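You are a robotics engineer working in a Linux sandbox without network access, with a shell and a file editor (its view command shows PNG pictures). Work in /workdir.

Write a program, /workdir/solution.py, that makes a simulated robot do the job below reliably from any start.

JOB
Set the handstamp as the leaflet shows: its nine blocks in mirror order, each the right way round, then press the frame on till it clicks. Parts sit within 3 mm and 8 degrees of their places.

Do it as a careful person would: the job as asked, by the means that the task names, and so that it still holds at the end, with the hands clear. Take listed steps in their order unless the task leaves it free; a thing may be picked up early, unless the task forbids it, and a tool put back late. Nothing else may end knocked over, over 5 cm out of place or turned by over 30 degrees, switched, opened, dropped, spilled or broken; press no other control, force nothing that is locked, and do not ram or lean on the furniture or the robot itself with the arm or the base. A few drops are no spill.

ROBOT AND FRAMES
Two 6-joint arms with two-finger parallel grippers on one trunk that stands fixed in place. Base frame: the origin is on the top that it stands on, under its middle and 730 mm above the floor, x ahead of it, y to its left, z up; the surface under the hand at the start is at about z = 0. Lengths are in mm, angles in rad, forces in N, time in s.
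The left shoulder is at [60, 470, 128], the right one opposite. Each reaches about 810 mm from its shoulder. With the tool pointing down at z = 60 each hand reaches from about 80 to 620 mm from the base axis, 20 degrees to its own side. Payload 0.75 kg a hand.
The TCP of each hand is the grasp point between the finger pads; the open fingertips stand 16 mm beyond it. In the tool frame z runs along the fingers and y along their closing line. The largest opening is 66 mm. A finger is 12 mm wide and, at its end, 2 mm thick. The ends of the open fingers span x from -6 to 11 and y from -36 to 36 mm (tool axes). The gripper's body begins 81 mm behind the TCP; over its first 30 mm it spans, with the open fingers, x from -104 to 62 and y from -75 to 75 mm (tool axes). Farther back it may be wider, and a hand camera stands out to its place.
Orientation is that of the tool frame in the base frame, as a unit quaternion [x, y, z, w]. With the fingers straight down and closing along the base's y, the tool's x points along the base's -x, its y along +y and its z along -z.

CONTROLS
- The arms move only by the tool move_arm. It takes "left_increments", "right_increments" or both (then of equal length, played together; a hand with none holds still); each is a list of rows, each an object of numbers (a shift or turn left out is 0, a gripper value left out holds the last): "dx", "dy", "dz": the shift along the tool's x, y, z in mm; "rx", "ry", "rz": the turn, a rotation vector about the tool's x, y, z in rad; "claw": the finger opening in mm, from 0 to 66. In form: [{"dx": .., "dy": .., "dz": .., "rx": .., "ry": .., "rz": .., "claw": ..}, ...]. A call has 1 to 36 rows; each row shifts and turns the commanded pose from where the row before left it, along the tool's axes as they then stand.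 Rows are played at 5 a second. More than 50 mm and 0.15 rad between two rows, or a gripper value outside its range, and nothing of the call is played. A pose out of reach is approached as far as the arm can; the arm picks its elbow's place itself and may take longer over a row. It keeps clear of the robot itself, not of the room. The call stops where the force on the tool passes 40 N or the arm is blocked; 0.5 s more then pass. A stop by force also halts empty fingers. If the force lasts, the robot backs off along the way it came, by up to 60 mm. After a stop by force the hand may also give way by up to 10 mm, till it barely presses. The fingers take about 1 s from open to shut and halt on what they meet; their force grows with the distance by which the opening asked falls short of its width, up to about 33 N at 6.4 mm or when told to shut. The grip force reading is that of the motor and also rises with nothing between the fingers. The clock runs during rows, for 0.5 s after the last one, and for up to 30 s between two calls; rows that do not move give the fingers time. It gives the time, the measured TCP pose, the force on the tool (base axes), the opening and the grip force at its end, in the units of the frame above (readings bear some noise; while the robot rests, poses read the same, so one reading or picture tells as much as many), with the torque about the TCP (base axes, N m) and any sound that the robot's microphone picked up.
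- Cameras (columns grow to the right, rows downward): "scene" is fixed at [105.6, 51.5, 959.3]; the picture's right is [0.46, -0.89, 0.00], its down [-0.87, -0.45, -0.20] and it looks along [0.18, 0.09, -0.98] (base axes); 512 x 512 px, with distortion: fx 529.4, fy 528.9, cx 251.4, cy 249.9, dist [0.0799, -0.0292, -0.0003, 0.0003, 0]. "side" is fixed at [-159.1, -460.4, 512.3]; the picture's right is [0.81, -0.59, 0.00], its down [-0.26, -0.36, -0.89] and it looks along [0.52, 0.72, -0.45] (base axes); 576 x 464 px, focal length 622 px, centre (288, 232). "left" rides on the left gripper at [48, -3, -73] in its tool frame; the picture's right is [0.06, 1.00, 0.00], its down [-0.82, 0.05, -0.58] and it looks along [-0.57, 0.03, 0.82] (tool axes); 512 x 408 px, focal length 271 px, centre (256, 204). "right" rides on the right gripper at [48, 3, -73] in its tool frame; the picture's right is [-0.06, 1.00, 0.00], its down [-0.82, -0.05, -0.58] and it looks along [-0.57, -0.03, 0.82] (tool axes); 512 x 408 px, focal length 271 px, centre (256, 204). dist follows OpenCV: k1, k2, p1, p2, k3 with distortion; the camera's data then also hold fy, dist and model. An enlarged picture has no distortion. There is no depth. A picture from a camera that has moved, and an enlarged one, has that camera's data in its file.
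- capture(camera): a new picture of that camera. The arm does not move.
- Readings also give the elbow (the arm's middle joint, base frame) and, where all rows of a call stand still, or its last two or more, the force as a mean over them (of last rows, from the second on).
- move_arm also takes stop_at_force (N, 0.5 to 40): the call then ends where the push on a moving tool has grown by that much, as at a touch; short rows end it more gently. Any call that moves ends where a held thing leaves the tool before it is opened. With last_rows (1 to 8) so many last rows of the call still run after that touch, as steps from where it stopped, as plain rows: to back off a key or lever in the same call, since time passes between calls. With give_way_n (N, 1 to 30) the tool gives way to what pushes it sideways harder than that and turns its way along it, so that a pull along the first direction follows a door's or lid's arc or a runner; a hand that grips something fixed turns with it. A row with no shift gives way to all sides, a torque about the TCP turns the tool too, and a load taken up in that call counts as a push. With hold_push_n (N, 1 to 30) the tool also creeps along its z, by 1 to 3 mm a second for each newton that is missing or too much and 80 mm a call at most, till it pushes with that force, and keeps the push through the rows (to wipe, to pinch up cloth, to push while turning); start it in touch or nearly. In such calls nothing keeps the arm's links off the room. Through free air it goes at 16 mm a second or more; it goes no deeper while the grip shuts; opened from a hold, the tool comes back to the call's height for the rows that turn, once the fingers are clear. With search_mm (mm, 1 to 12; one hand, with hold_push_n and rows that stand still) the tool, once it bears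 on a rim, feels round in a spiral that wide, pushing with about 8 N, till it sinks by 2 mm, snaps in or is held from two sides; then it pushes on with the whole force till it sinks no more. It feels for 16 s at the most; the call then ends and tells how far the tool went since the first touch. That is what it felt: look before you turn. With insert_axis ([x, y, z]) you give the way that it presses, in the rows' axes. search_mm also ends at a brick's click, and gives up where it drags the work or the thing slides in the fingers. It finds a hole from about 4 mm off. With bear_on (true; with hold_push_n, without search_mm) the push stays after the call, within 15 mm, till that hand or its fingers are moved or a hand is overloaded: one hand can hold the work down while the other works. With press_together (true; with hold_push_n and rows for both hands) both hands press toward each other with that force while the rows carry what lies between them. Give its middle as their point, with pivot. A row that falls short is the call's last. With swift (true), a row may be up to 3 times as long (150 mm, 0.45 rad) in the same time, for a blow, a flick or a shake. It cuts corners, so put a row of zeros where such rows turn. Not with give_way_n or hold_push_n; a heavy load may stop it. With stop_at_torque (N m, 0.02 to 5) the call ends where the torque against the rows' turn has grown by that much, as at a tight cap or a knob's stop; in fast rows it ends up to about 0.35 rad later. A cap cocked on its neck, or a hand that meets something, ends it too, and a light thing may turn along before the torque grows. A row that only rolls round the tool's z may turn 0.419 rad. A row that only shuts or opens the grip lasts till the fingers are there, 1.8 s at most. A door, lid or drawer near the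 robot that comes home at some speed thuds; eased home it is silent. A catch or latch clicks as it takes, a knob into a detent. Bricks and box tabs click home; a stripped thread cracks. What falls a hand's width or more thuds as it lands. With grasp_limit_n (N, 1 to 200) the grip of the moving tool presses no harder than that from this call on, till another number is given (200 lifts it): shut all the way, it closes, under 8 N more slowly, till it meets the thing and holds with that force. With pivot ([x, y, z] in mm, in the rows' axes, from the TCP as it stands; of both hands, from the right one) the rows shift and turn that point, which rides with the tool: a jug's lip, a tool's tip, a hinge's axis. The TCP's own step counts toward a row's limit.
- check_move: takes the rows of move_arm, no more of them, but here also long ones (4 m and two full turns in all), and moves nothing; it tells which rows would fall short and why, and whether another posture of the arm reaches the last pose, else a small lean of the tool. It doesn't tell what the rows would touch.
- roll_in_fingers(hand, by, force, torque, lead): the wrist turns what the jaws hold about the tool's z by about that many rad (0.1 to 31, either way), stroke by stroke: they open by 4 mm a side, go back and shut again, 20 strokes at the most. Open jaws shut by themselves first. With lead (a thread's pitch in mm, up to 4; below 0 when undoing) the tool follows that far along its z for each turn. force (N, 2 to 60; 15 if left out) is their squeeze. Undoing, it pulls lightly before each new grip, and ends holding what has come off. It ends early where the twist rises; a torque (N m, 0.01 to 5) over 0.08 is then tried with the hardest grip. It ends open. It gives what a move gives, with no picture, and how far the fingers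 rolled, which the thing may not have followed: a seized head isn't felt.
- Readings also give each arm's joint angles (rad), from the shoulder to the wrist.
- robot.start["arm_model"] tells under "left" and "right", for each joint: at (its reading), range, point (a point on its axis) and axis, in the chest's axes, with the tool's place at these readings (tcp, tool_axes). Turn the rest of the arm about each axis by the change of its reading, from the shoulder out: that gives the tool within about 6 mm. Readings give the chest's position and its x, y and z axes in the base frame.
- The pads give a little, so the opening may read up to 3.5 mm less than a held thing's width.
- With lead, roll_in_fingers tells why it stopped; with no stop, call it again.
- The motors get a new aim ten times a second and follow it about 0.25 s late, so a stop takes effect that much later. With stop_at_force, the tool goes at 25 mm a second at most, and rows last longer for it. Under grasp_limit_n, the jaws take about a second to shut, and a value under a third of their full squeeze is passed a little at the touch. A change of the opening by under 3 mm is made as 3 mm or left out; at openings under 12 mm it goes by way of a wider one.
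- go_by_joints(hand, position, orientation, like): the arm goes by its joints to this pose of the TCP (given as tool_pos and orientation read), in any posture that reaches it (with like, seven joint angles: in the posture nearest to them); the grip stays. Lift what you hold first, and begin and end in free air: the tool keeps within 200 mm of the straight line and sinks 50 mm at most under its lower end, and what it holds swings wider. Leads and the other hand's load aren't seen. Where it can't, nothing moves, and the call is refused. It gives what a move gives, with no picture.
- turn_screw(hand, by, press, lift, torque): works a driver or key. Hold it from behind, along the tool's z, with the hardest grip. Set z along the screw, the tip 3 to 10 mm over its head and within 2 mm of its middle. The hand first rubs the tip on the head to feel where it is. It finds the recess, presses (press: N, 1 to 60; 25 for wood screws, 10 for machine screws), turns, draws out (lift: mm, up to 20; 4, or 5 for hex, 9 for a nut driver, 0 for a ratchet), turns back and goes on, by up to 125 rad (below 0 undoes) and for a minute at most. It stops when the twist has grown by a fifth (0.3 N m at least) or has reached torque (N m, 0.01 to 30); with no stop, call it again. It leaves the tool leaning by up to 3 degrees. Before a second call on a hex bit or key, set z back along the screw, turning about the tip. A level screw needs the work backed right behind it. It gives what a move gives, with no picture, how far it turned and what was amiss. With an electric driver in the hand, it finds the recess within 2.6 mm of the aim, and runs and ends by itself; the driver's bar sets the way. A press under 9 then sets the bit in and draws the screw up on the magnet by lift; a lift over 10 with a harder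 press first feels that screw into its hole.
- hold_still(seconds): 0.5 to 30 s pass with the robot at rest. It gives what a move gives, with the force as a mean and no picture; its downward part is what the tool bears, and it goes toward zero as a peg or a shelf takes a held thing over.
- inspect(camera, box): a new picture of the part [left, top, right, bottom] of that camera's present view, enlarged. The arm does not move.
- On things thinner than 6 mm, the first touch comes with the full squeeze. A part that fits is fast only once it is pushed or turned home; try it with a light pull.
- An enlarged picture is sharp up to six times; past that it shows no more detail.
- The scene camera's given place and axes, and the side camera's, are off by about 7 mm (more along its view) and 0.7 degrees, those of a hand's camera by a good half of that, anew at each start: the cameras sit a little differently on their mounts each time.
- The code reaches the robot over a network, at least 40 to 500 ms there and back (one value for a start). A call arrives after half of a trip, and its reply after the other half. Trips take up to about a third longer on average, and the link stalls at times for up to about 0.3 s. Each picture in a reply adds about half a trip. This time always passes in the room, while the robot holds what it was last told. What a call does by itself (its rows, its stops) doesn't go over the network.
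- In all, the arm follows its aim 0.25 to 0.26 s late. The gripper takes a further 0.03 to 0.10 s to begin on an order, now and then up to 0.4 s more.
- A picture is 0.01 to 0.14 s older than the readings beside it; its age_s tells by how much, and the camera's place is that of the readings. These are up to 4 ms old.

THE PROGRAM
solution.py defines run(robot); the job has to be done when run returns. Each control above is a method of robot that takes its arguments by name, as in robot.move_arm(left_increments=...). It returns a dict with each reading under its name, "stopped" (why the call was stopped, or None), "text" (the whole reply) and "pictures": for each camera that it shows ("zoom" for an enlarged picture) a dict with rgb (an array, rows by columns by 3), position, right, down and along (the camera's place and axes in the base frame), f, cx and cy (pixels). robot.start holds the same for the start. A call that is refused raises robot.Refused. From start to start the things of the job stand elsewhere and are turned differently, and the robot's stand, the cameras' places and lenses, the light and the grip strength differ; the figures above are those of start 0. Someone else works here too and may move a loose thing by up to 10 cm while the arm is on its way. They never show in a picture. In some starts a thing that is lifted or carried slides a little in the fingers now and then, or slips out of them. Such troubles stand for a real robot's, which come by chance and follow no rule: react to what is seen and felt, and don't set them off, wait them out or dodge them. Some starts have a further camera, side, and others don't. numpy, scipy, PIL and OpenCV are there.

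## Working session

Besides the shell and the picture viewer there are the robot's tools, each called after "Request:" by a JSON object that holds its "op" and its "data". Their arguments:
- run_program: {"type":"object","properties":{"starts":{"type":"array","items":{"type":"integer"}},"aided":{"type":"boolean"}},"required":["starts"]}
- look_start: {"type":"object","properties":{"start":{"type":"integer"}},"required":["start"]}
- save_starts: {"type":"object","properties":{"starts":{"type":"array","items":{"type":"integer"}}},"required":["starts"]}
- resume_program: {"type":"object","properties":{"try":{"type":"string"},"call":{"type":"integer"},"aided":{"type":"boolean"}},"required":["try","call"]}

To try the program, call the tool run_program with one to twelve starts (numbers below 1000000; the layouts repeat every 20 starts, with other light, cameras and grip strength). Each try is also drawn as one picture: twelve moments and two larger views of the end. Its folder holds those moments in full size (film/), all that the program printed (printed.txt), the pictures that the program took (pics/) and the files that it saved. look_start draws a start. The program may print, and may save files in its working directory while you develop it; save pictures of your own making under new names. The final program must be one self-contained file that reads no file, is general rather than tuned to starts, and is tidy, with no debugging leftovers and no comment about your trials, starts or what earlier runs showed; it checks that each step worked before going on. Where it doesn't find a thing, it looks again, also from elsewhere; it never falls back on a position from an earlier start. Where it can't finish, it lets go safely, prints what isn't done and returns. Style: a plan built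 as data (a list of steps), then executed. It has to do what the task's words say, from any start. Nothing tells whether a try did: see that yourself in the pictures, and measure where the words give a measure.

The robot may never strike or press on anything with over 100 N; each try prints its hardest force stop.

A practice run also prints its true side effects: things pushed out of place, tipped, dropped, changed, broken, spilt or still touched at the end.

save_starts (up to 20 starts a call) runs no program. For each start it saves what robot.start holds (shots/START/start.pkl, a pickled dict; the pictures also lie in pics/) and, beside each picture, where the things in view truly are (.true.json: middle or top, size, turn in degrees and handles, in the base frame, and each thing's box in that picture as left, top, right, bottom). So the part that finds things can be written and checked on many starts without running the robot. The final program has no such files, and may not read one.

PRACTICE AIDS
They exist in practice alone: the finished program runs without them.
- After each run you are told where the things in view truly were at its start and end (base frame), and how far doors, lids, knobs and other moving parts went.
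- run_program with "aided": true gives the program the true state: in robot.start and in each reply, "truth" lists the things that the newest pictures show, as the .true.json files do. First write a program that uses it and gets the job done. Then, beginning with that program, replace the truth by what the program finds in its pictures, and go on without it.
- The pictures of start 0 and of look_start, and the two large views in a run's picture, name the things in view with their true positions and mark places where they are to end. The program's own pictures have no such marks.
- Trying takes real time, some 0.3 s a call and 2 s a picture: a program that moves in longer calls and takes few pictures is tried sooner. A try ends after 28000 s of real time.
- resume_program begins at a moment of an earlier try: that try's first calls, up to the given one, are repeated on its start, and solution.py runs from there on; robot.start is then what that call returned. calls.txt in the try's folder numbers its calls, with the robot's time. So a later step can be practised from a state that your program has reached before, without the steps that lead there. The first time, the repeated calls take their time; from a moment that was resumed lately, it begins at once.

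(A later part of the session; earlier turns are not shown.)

Request:
{"op": "run_program", "data": {"starts": [31000,31101,31202,31303,31404,31505,31606,31707,31808,31909], "aided": false}}

```text
start 31000: the program ran to its end; ended at 936 s after 585 calls; force stops 0; side effects: none; picture: runs/038_start31000/film.png
truly, at the start (base frame, mm): letter m block middle [384.0, 278.0, 23.0], turned 3.0 degrees; letter i block middle [321.0, -3.0, 23.0], turned -73.0 degrees; letter n block middle [274.0, -56.0, 23.0], turned -176.0 degrees; letter t block middle [255.0, 295.0, 23.0], turned -99.0 degrees; figure four block middle [320.0, -115.0, 23.0], turned -79.0 degrees; figure seven block middle [255.0, 240.0, 23.0], turned -84.0 degrees; figure two block middle [334.0, 323.0, 23.0], turned 41.0 degrees; figure three block middle [331.0, 243.0, 23.0], turned -54.0 degrees; figure eight block middle [255.0, -115.0, 23.0], turned -87.0 degrees; retaining frame middle [420.0, 35.0, 15.0], turned -114.0 degrees; type holder middle [270.0, 90.0, 40.0], turned -90.0 degrees; type board middle [330.0, 90.0, 27.0], turned -90.0 degrees; figure six block middle [255.0, -170.0, 23.0], turned -83.0 degrees; letter k block middle [320.0, -170.0, 23.0], turned -96.0 degrees; letter a block middle [255.0, 350.0, 23.0], turned -76.0 degrees; handstamp leaflet middle [614.0, 107.0, 133.0], turned -93.0 degrees
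truly, at the end (base frame, mm): letter m block middle [271.0, 27.0, 64.0], turned -90.0 degrees; letter i block middle [271.0, 42.0, 64.0], turned -90.0 degrees; letter n block middle [271.0, 58.0, 64.0], turned 90.0 degrees; letter t block middle [271.0, 73.0, 64.0], turned -90.0 degrees; figure four block middle [271.0, 96.0, 64.0], turned -90.0 degrees; figure seven block middle [271.0, 110.0, 64.0], turned -90.0 degrees; figure two block middle [271.0, 126.0, 64.0], turned -90.0 degrees; figure three block middle [271.0, 141.0, 64.0], turned -90.0 degrees; figure eight block middle [271.0, 156.0, 64.0], turned -90.0 degrees; retaining frame middle [271.0, 91.0, 66.0], turned -90.0 degrees; letter a block middle [255.0, 351.0, 23.0], turned -76.0 degrees; letter k block middle [320.0, -169.0, 23.0], turned -96.0 degrees; figure six block middle [255.0, -169.0, 23.0], turned -83.0 degrees; type holder middle [271.0, 91.0, 40.0], turned -90.0 degrees; type board middle [330.0, 91.0, 27.0], turned -90.0 degrees
The stamp is set and its frame has clicked on.

start 31101: the program ran to its end; ended at 878 s after 553 calls; force stops 0; side effects: none; picture: runs/038_start31101/film.png
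truly, at the start (base frame, mm): letter m block middle [407.0, 123.0, 23.0], turned -130.0 degrees; letter i block middle [336.0, -175.0, 23.0], turned -161.0 degrees; letter n block middle [271.0, -187.0, 23.0], turned -31.0 degrees; letter t block middle [255.0, 145.0, 23.0], turned -99.0 degrees; figure four block middle [322.0, -229.0, 23.0], turned -10.0 degrees; figure seven block middle [279.0, 60.0, 23.0], turned 12.0 degrees; figure two block middle [320.0, 200.0, 23.0], turned -80.0 degrees; figure three block middle [342.0, 52.0, 23.0], turned 176.0 degrees; figure eight block middle [248.0, -245.0, 23.0], turned 171.0 degrees; retaining frame middle [397.0, -133.0, 15.0], turned 94.0 degrees; type holder middle [270.0, -60.0, 40.0], turned -90.0 degrees; type board middle [330.0, -60.0, 27.0], turned -90.0 degrees; letter a block middle [255.0, 200.0, 23.0], turned -76.0 degrees; letter k block middle [320.0, -320.0, 23.0], turned -96.0 degrees; figure six block middle [255.0, -320.0, 23.0], turned -83.0 degrees; handstamp leaflet middle [589.0, -163.0, 133.0], turned -90.0 degrees
truly, at the end (base frame, mm): letter m block middle [270.0, -124.0, 64.0], turned -90.0 degrees; letter i block middle [270.0, -108.0, 64.0], turned 90.0 degrees; letter n block middle [270.0, -94.0, 64.0], turned 90.0 degrees; letter t block middle [270.0, -78.0, 64.0], turned -91.0 degrees; figure four block middle [270.0, -55.0, 64.0], turned -90.0 degrees; figure seven block middle [270.0, -40.0, 64.0], turned -89.0 degrees; figure two block middle [270.0, -24.0, 64.0], turned -90.0 degrees; figure three block middle [270.0, -9.0, 64.0], turned -90.0 degrees; figure eight block middle [271.0, 6.0, 64.0], turned 90.0 degrees; retaining frame middle [270.0, -59.0, 66.0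], turned 90.0 degrees; letter k block middle [320.0, -320.0, 23.0], turned -96.0 degrees; figure six block middle [255.0, -320.0, 23.0], turned -83.0 degrees; letter a block middle [255.0, 200.0, 23.0], turned -76.0 degrees
The stamp is set and its frame has clicked on.

start 31202: the program ran to its end; ended at 1162 s after 862 calls; force stops 0; side effects: none; picture: runs/038_start31202/film.png
truly, at the start (base frame, mm): letter m block middle [282.0, 252.0, 23.0], turned -74.0 degrees; letter i block middle [257.0, -76.0, 23.0], turned -5.0 degrees; letter n block middle [210.0, -134.0, 23.0], turned 164.0 degrees; letter t block middle [205.0, 245.0, 23.0], turned -99.0 degrees; figure four block middle [270.0, -165.0, 23.0], turned -79.0 degrees; figure seven block middle [200.0, 170.0, 23.0], turned 91.0 degrees; figure two block middle [270.0, 300.0, 23.0], turned -80.0 degrees; figure three block middle [270.0, 190.0, 23.0], turned -8.0 degrees; figure eight block middle [205.0, -165.0, 23.0], turned -87.0 degrees; retaining frame middle [328.0, -31.0, 15.0], turned 90.0 degrees; letter k block middle [270.0, -220.0, 23.0], turned -96.0 degrees; figure six block middle [205.0, -220.0, 23.0], turned -83.0 degrees; type holder middle [220.0, 40.0, 40.0], turned -90.0 degrees; handstamp leaflet middle [556.0, -36.0, 133.0], turned -84.0 degrees; type board middle [280.0, 40.0, 27.0], turned -90.0 degrees; letter a block middle [205.0, 300.0, 23.0], turned -76.0 degrees
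truly, at the end (base frame, mm): letter m block middle [221.0, -24.0, 64.0], turned -90.0 degrees; letter i block middle [221.0, -8.0, 64.0], turned 90.0 degrees; letter n block middle [221.0, 8.0, 64.0], turned 90.0 degrees; letter t block middle [221.0, 23.0, 64.0], turned -90.0 degrees; figure four block middle [221.0, 46.0, 64.0], turned -90.0 degrees; figure seven block middle [221.0, 61.0, 64.0], turned -90.0 degrees; figure two block middle [221.0, 76.0, 64.0], turned -90.0 degrees; figure three block middle [221.0, 91.0, 64.0], turned -90.0 degrees; figure eight block middle [221.0, 106.0, 64.0], turned -90.0 degrees; retaining frame middle [221.0, 41.0, 66.0], turned 90.0 degrees; letter a block middle [205.0, 301.0, 23.0], turned -76.0 degrees; letter k block middle [270.0, -219.0, 23.0], turned -96.0 degrees; figure six block middle [205.0, -219.0, 23.0], turned -83.0 degrees
lay the frame on: the part does not go into its place
The stamp is set and its frame has clicked on.

start 31303: the program ran to its end; ended at 911 s after 729 calls; force stops 0; side effects: none; picture: runs/038_start31303/film.png
truly, at the start (base frame, mm): letter m block middle [299.0, 168.0, 23.0], turned -3.0 degrees; letter i block middle [270.0, -160.0, 23.0], turned -178.0 degrees; letter n block middle [209.0, -184.0, 23.0], turned 139.0 degrees; letter t block middle [221.0, 188.0, 23.0], turned -104.0 degrees; figure four block middle [270.0, -215.0, 23.0], turned -79.0 degrees; figure seven block middle [205.0, 140.0, 23.0], turned -84.0 degrees; figure two block middle [280.0, 266.0, 23.0], turned -67.0 degrees; figure three block middle [302.0, 70.0, 23.0], turned -51.0 degrees; figure eight block middle [228.0, -240.0, 23.0], turned -133.0 degrees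; retaining frame middle [344.0, -84.0, 15.0], turned -101.0 degrees; type holder middle [220.0, -10.0, 40.0], turned -90.0 degrees; letter k block middle [270.0, -270.0, 23.0], turned -96.0 degrees; type board middle [280.0, -10.0, 27.0], turned -90.0 degrees; letter a block middle [205.0, 250.0, 23.0], turned -76.0 degrees; handstamp leaflet middle [560.0, 5.0, 133.0], turned -87.0 degrees; figure six block middle [205.0, -270.0, 23.0], turned -83.0 degrees
truly, at the end (base frame, mm): letter m block middle [220.0, -74.0, 64.0], turned -90.0 degrees; letter i block middle [220.0, -58.0, 64.0], turned 90.0 degrees; letter n block middle [220.0, -43.0, 64.0], turned 90.0 degrees; letter t block middle [220.0, -27.0, 64.0], turned -90.0 degrees; figure four block middle [220.0, -5.0, 64.0], turned -90.0 degrees; figure seven block middle [220.0, 11.0, 64.0], turned -90.0 degrees; figure two block middle [220.0, 26.0, 64.0], turned -90.0 degrees; figure three block middle [220.0, 40.0, 64.0], turned -90.0 degrees; figure eight block middle [220.0, 56.0, 64.0], turned 90.0 degrees; retaining frame middle [220.0, -9.0, 66.0], turned -90.0 degrees; letter k block middle [270.0, -270.0, 23.0], turned -96.0 degrees; figure six block middle [205.0, -270.0, 23.0], turned -83.0 degrees; letter a block middle [205.0, 250.0, 23.0], turned -76.0 degrees; tasting tray middle [295.0, 835.0, 14.0], turned -90.0 degrees
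lay the frame on: the part sits badly in the fingers
The stamp is set and its frame has clicked on.

start 31404: the program ran to its end; ended at 1100 s after 713 calls; force stops 0; side effects: none; picture: runs/038_start31404/film.png
truly, at the start (base frame, mm): letter m block middle [319.0, 187.0, 23.0], turned -174.0 degrees; letter i block middle [224.0, -130.0, 23.0], turned 134.0 degrees; letter n block middle [149.0, -149.0, 23.0], turned -159.0 degrees; letter t block middle [176.0, 189.0, 23.0], turned -123.0 degrees; figure four block middle [260.0, -202.0, 23.0], turned 62.0 degrees; figure seven block middle [150.0, 116.0, 23.0], turned -69.0 degrees; figure two block middle [267.0, 221.0, 23.0], turned 89.0 degrees; figure three block middle [210.0, 109.0, 23.0], turned -26.0 degrees; figure eight block middle [155.0, -215.0, 23.0], turned -87.0 degrees; retaining frame middle [302.0, 24.0, 15.0], turned -68.0 degrees; letter k block middle [220.0, -270.0, 23.0], turned -96.0 degrees; type board middle [230.0, -10.0, 27.0], turned -90.0 degrees; type holder middle [170.0, -10.0, 40.0], turned -90.0 degrees; handstamp leaflet middle [514.0, -96.0, 133.0], turned -93.0 degrees; figure six block middle [155.0, -270.0, 23.0], turned -83.0 degrees; letter a block middle [155.0, 250.0, 23.0], turned -76.0 degrees
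truly, at the end (base frame, mm): letter m block middle [169.0, -75.0, 64.0], turned -90.0 degrees; letter i block middle [169.0, -61.0, 64.0], turned 90.0 degrees; letter n block middle [169.0, -45.0, 64.0], turned 90.0 degrees; letter t block middle [170.0, -30.0, 64.0], turned -90.0 degrees; figure four block middle [170.0, -7.0, 64.0], turned -90.0 degrees; figure seven block middle [170.0, 8.0, 64.0], turned -90.0 degrees; figure two block middle [170.0, 23.0, 64.0], turned -90.0 degrees; figure three block middle [170.0, 38.0, 64.0], turned -90.0 degrees; figure eight block middle [170.0, 53.0, 64.0], turned -90.0 degrees; retaining frame middle [170.0, -11.0, 66.0], turned -90.0 degrees; letter k block middle [220.0, -270.0, 23.0], turned -96.0 degrees; figure six block middle [155.0, -270.0, 23.0], turned -83.0 degrees; letter a block middle [155.0, 250.0, 23.0], turned -76.0 degrees
set block 3: the part sits badly in the fingers
The stamp is set and its frame has clicked on.

start 31505: the program ran to its end; ended at 730 s after 468 calls; force stops 0; side effects: none; picture: runs/038_start31505/film.png
truly, at the start (base frame, mm): letter m block middle [304.0, 256.0, 23.0], turned 26.0 degrees; letter i block middle [270.0, -110.0, 23.0], turned -178.0 degrees; letter n block middle [224.0, -129.0, 23.0], turned 125.0 degrees; letter t block middle [211.0, 258.0, 23.0], turned -32.0 degrees; figure four block middle [298.0, -168.0, 23.0], turned 55.0 degrees; figure seven block middle [221.0, 187.0, 23.0], turned -57.0 degrees; figure two block middle [294.0, 318.0, 23.0], turned -151.0 degrees; figure three block middle [278.0, 92.0, 23.0], turned 171.0 degrees; figure eight block middle [245.0, -183.0, 23.0], turned 31.0 degrees; retaining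 frame middle [328.0, -42.0, 15.0], turned 89.0 degrees; letter k block middle [270.0, -220.0, 23.0], turned -96.0 degrees; handstamp leaflet middle [530.0, -32.0, 133.0], turned -88.0 degrees; letter a block middle [205.0, 300.0, 23.0], turned -76.0 degrees; type holder middle [220.0, 40.0, 40.0], turned -90.0 degrees; figure six block middle [205.0, -220.0, 23.0], turned -83.0 degrees; type board middle [280.0, 40.0, 27.0], turned -90.0 degrees
truly, at the end (base frame, mm): letter m block middle [220.0, -25.0, 64.0], turned -90.0 degrees; letter i block middle [220.0, -9.0, 64.0], turned 90.0 degrees; letter n block middle [220.0, 6.0, 64.0], turned 90.0 degrees; letter t block middle [219.0, 21.0, 64.0], turned -90.0 degrees; figure four block middle [219.0, 44.0, 64.0], turned -90.0 degrees; figure seven block middle [219.0, 59.0, 64.0], turned -90.0 degrees; figure two block middle [219.0, 74.0, 64.0], turned -90.0 degrees; figure three block middle [219.0, 89.0, 64.0], turned -90.0 degrees; figure eight block middle [219.0, 104.0, 64.0], turned -90.0 degrees; retaining frame middle [220.0, 40.0, 66.0], turned 90.0 degrees; letter a block middle [205.0, 300.0, 23.0], turned -76.0 degrees; letter k block middle [270.0, -220.0, 23.0], turned -96.0 degrees; figure six block middle [205.0, -220.0, 23.0], turned -83.0 degrees
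The stamp is set and its frame has clicked on.

start 31606: the program ran to its end; ended at 766 s after 513 calls; force stops 0; side effects: none; picture: runs/038_start31606/film.png
truly, at the start (base frame, mm): letter m block middle [337.0, 156.0, 23.0], turned -9.0 degrees; letter i block middle [312.0, -143.0, 23.0], turned -13.0 degrees; letter n block middle [284.0, -182.0, 23.0], turned -140.0 degrees; letter t block middle [255.0, 145.0, 23.0], turned -99.0 degrees; figure four block middle [320.0, -265.0, 23.0], turned -79.0 degrees; figure seven block middle [275.0, 75.0, 23.0], turned 22.0 degrees; figure two block middle [322.0, 232.0, 23.0], turned -76.0 degrees; figure three block middle [320.0, 90.0, 23.0], turned -8.0 degrees; figure eight block middle [268.0, -269.0, 23.0], turned -120.0 degrees; retaining frame middle [407.0, -120.0, 15.0], turned 65.0 degrees; letter k block middle [320.0, -320.0, 23.0], turned -96.0 degrees; figure six block middle [255.0, -320.0, 23.0], turned -83.0 degrees; type holder middle [270.0, -60.0, 40.0], turned -90.0 degrees; letter a block middle [255.0, 200.0, 23.0], turned -76.0 degrees; type board middle [330.0, -60.0, 27.0], turned -90.0 degrees; handstamp leaflet middle [591.0, -19.0, 133.0], turned -93.0 degrees
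truly, at the end (base frame, mm): letter m block middle [270.0, -125.0, 64.0], turned -90.0 degrees; letter i block middle [270.0, -109.0, 64.0], turned 90.0 degrees; letter n block middle [270.0, -94.0, 64.0], turned 90.0 degrees; letter t block middle [270.0, -79.0, 64.0], turned -90.0 degrees; figure four block middle [270.0, -56.0, 64.0], turned -90.0 degrees; figure seven block middle [270.0, -41.0, 64.0], turned -90.0 degrees; figure two block middle [270.0, -26.0, 64.0], turned -90.0 degrees; figure three block middle [270.0, -11.0, 64.0], turned -90.0 degrees; figure eight block middle [270.0, 4.0, 64.0], turned 90.0 degrees; retaining frame middle [270.0, -60.0, 66.0], turned 90.0 degrees; letter k block middle [320.0, -320.0, 23.0], turned -96.0 degrees; figure six block middle [255.0, -320.0, 23.0], turned -83.0 degrees; letter a block middle [255.0, 200.0, 23.0], turned -76.0 degrees; tasting tray middle [345.0, 785.0, 14.0], turned -90.0 degrees
The stamp is set and its frame has clicked on.

start 31707: the program ran to its end; ended at 692 s after 443 calls; force stops 0; side effects: none; picture: runs/038_start31707/film.png
truly, at the start (base frame, mm): letter m block middle [304.0, 173.0, 23.0], turned 108.0 degrees; letter i block middle [270.0, -160.0, 23.0], turned -178.0 degrees; letter n block middle [205.0, -160.0, 23.0], turned -102.0 degrees; letter t block middle [205.0, 195.0, 23.0], turned -99.0 degrees; figure four block middle [270.0, -215.0, 23.0], turned -79.0 degrees; figure seven block middle [233.0, 142.0, 23.0], turned -1.0 degrees; figure two block middle [257.0, 341.0, 23.0], turned -55.0 degrees; figure three block middle [271.0, 125.0, 23.0], turned -8.0 degrees; figure eight block middle [234.0, -224.0, 23.0], turned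 -61.0 degrees; retaining frame middle [336.0, -19.0, 15.0], turned -45.0 degrees; type holder middle [220.0, -10.0, 40.0], turned -90.0 degrees; letter k block middle [270.0, -270.0, 23.0], turned -96.0 degrees; type board middle [280.0, -10.0, 27.0], turned -90.0 degrees; figure six block middle [205.0, -270.0, 23.0], turned -83.0 degrees; letter a block middle [205.0, 250.0, 23.0], turned -76.0 degrees; handstamp leaflet middle [554.0, 80.0, 133.0], turned -93.0 degrees
truly, at the end (base frame, mm): letter m block middle [220.0, -75.0, 64.0], turned -90.0 degrees; letter i block middle [220.0, -60.0, 64.0], turned 90.0 degrees; letter n block middle [220.0, -44.0, 64.0], turned 90.0 degrees; letter t block middle [220.0, -29.0, 64.0], turned -90.0 degrees; figure four block middle [220.0, -7.0, 64.0], turned -90.0 degrees; figure seven block middle [220.0, 8.0, 64.0], turned -90.0 degrees; figure two block middle [220.0, 23.0, 64.0], turned -90.0 degrees; figure three block middle [220.0, 39.0, 64.0], turned -90.0 degrees; figure eight block middle [220.0, 54.0, 64.0], turned -90.0 degrees; retaining frame middle [220.0, -10.0, 66.0], turned -90.0 degrees; letter k block middle [270.0, -270.0, 23.0], turned -96.0 degrees; figure six block middle [205.0, -270.0, 23.0], turned -83.0 degrees; letter a block middle [205.0, 250.0, 23.0], turned -76.0 degrees; tasting tray middle [295.0, 835.0, 14.0], turned -90.0 degrees
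The stamp is set and its frame has clicked on.

start 31808: the program ran to its end; ended at 934 s after 570 calls; force stops 0; side effects: none; picture: runs/038_start31808/film.png
truly, at the start (base frame, mm): letter m block middle [401.0, 149.0, 23.0], turned 158.0 degrees; letter i block middle [345.0, -176.0, 23.0], turned 18.0 degrees; letter n block middle [255.0, -210.0, 23.0], turned -102.0 degrees; letter t block middle [287.0, 170.0, 23.0], turned 173.0 degrees; figure four block middle [334.0, -254.0, 23.0], turned 136.0 degrees; figure seven block middle [289.0, 57.0, 23.0], turned -149.0 degrees; figure two block middle [311.0, 247.0, 23.0], turned -103.0 degrees; figure three block middle [320.0, 90.0, 23.0], turned -8.0 degrees; figure eight block middle [255.0, -265.0, 23.0], turned -87.0 degrees; retaining frame middle [388.0, -74.0, 15.0], turned -30.0 degrees; type holder middle [270.0, -60.0, 40.0], turned -90.0 degrees; type board middle [330.0, -60.0, 27.0], turned -90.0 degrees; letter k block middle [320.0, -320.0, 23.0], turned -96.0 degrees; figure six block middle [255.0, -320.0, 23.0], turned -83.0 degrees; letter a block middle [255.0, 200.0, 23.0], turned -76.0 degrees; handstamp leaflet middle [621.0, -144.0, 133.0], turned -93.0 degrees
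truly, at the end (base frame, mm): letter m block middle [271.0, -123.0, 64.0], turned -90.0 degrees; letter i block middle [271.0, -108.0, 64.0], turned -90.0 degrees; letter n block middle [271.0, -93.0, 64.0], turned 90.0 degrees; letter t block middle [271.0, -78.0, 64.0], turned -90.0 degrees; figure four block middle [271.0, -55.0, 64.0], turned -90.0 degrees; figure seven block middle [271.0, -40.0, 64.0], turned -90.0 degrees; figure two block middle [271.0, -25.0, 64.0], turned -90.0 degrees; figure three block middle [271.0, -9.0, 64.0], turned -90.0 degrees; figure eight block middle [271.0, 6.0, 64.0], turned -90.0 degrees; retaining frame middle [271.0, -59.0, 66.0], turned -90.0 degrees; letter k block middle [320.0, -320.0, 23.0], turned -96.0 degrees; figure six block middle [255.0, -320.0, 23.0], turned -83.0 degrees; letter a block middle [255.0, 200.0, 23.0], turned -76.0 degrees; type holder middle [271.0, -59.0, 40.0], turned -90.0 degrees
The stamp is set and its frame has clicked on.

start 31909: the program ran to its end; ended at 700 s after 465 calls; force stops 0; side effects: none; picture: runs/038_start31909/film.png
truly, at the start (base frame, mm): letter m block middle [325.0, 167.0, 23.0], turned -166.0 degrees; letter i block middle [338.0, -114.0, 23.0], turned 180.0 degrees; letter n block middle [205.0, -160.0, 23.0], turned -102.0 degrees; letter t block middle [205.0, 195.0, 23.0], turned -99.0 degrees; figure four block middle [323.0, -176.0, 23.0], turned 72.0 degrees; figure seven block middle [205.0, 140.0, 23.0], turned -84.0 degrees; figure two block middle [279.0, 313.0, 23.0], turned -38.0 degrees; figure three block middle [261.0, 119.0, 23.0], turned 108.0 degrees; figure eight block middle [227.0, -216.0, 23.0],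 turned -2.0 degrees; retaining frame middle [378.0, 15.0, 15.0], turned -77.0 degrees; handstamp leaflet middle [537.0, 65.0, 133.0], turned -92.0 degrees; letter k block middle [270.0, -270.0, 23.0], turned -96.0 degrees; type holder middle [220.0, -10.0, 40.0], turned -90.0 degrees; figure six block middle [205.0, -270.0, 23.0], turned -83.0 degrees; type board middle [280.0, -10.0, 27.0], turned -90.0 degrees; letter a block middle [205.0, 250.0, 23.0], turned -76.0 degrees
truly, at the end (base frame, mm): letter m block middle [220.0, -75.0, 64.0], turned -90.0 degrees; letter i block middle [220.0, -60.0, 64.0], turned 89.0 degrees; letter n block middle [220.0, -45.0, 64.0], turned 89.0 degrees; letter t block middle [220.0, -30.0, 64.0], turned -90.0 degrees; figure four block middle [221.0, -7.0, 64.0], turned -90.0 degrees; figure seven block middle [221.0, 8.0, 64.0], turned -90.0 degrees; figure two block middle [221.0, 23.0, 64.0], turned -90.0 degrees; figure three block middle [220.0, 38.0, 64.0], turned -90.0 degrees; figure eight block middle [221.0, 54.0, 64.0], turned -90.0 degrees; retaining frame middle [220.0, -11.0, 66.0], turned -90.0 degrees; letter k block middle [270.0, -270.0, 23.0], turned -96.0 degrees; figure six block middle [205.0, -270.0, 23.0], turned -83.0 degrees; letter a block middle [205.0, 250.0, 23.0], turned -76.0 degrees
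The stamp is set and its frame has clicked on.
```

View /workdir/runs/038_start31202/film.png

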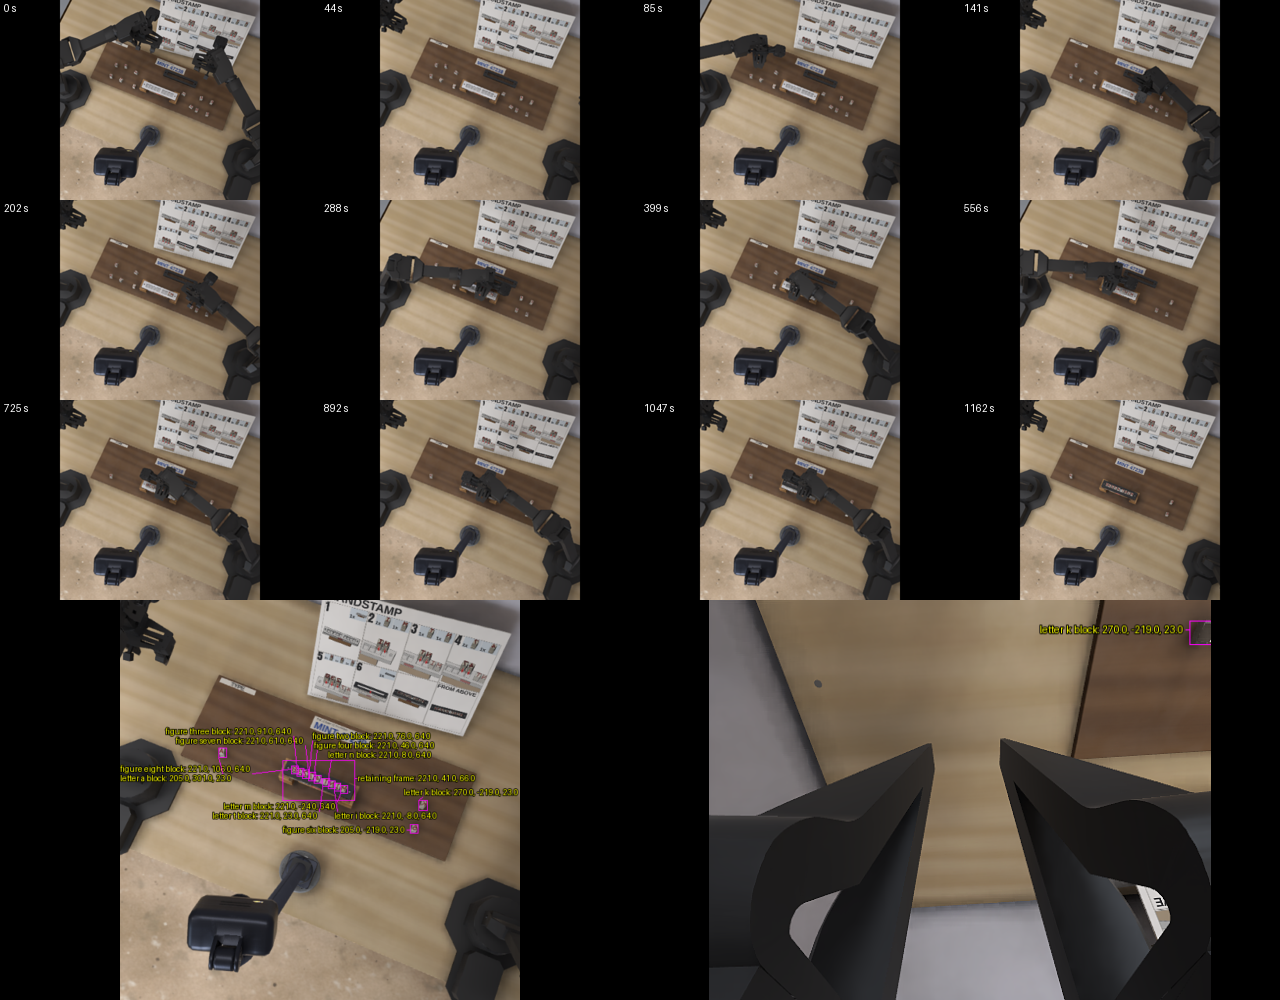

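```bash
cd /workdir; ls runs/038_start31202 runs/038_start31202/film; ls runs/038_start31202/pics | wc -l; ls start0/pics; cat start0/pics/000_scene.true.json 2>/dev/null | head -50; df -h /workdir
```

```text
runs/038_start31202:
calls.txt
film
film.png
pics
printed.txt
solution.py

runs/038_start31202/film:
00_0s.png
01_44s.png
02_85s.png
03_141s.png
04_202s.png
05_288s.png
06_399s.png
07_556s.png
08_725s.png
09_892s.png
10_1047s.png
11_1162s.png
848
000_left.json
000_left.png
000_right.json
000_right.png
000_scene.json
000_scene.png
000_side.json
000_side.png
Filesystem      Size  Used Avail Use% Mounted on
/dev/vda        252G   31G   51G  39% /
```

```bash
cd /workdir && ls runs/038_start31202/pics | tail -50 | tr '\n' ' '; tail -30 runs/038_start31202/calls.txt | cut -c1-160; ls v | grep -i leaf
```

```text
875_zoom.json 875_zoom.png 878_zoom.json 878_zoom.png 879_zoom.json 879_zoom.png 880_zoom.json 880_zoom.png 883_zoom.json 883_zoom.png 884_zoom.json 884_zoom.png 885_zoom.json 885_zoom.png 902_zoom.json 902_zoom.png 903_zoom.json 903_zoom.png 904_zoom.json 904_zoom.png 905_zoom.json 905_zoom.png 906_zoom.json 906_zoom.png 907_zoom.json 907_zoom.png 908_zoom.json 908_zoom.png 909_zoom.json 909_zoom.png 910_zoom.json 910_zoom.png 911_zoom.json 911_zoom.png 912_zoom.json 912_zoom.png 914_zoom.json 914_zoom.png 915_zoom.json 915_zoom.png 916_zoom.json 916_zoom.png 917_zoom.json 917_zoom.png 918_zoom.json 918_zoom.png 919_zoom.json 919_zoom.png 920_zoom.json 920_zoom.png 833 1134.3 s move_arm
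834 1136.0 s move_arm
835 1137.6 s move_arm
836 1139.2 s move_arm
837 1140.8 s move_arm
838 1142.5 s move_arm
839 1144.2 s move_arm
840 1145.8 s move_arm
841 1147.4 s move_arm
842 1149.9 s move_arm
843 1151.8 s move_arm
844 1157.3 s move_arm
845 1157.4 s inspect
846 1157.8 s inspect
847 1158.2 s inspect
848 1158.4 s inspect
849 1158.6 s inspect
850 1158.8 s inspect
851 1159.0 s inspect
852 1159.2 s inspect
853 1159.6 s inspect
854 1159.8 s inspect
855 1160.0 s inspect
856 1160.2 s inspect
857 1160.5 s inspect
858 1160.7 s inspect
859 1161.3 s inspect
860 1161.6 s inspect
861 1161.9 s inspect
862 1162.2 s inspect
```

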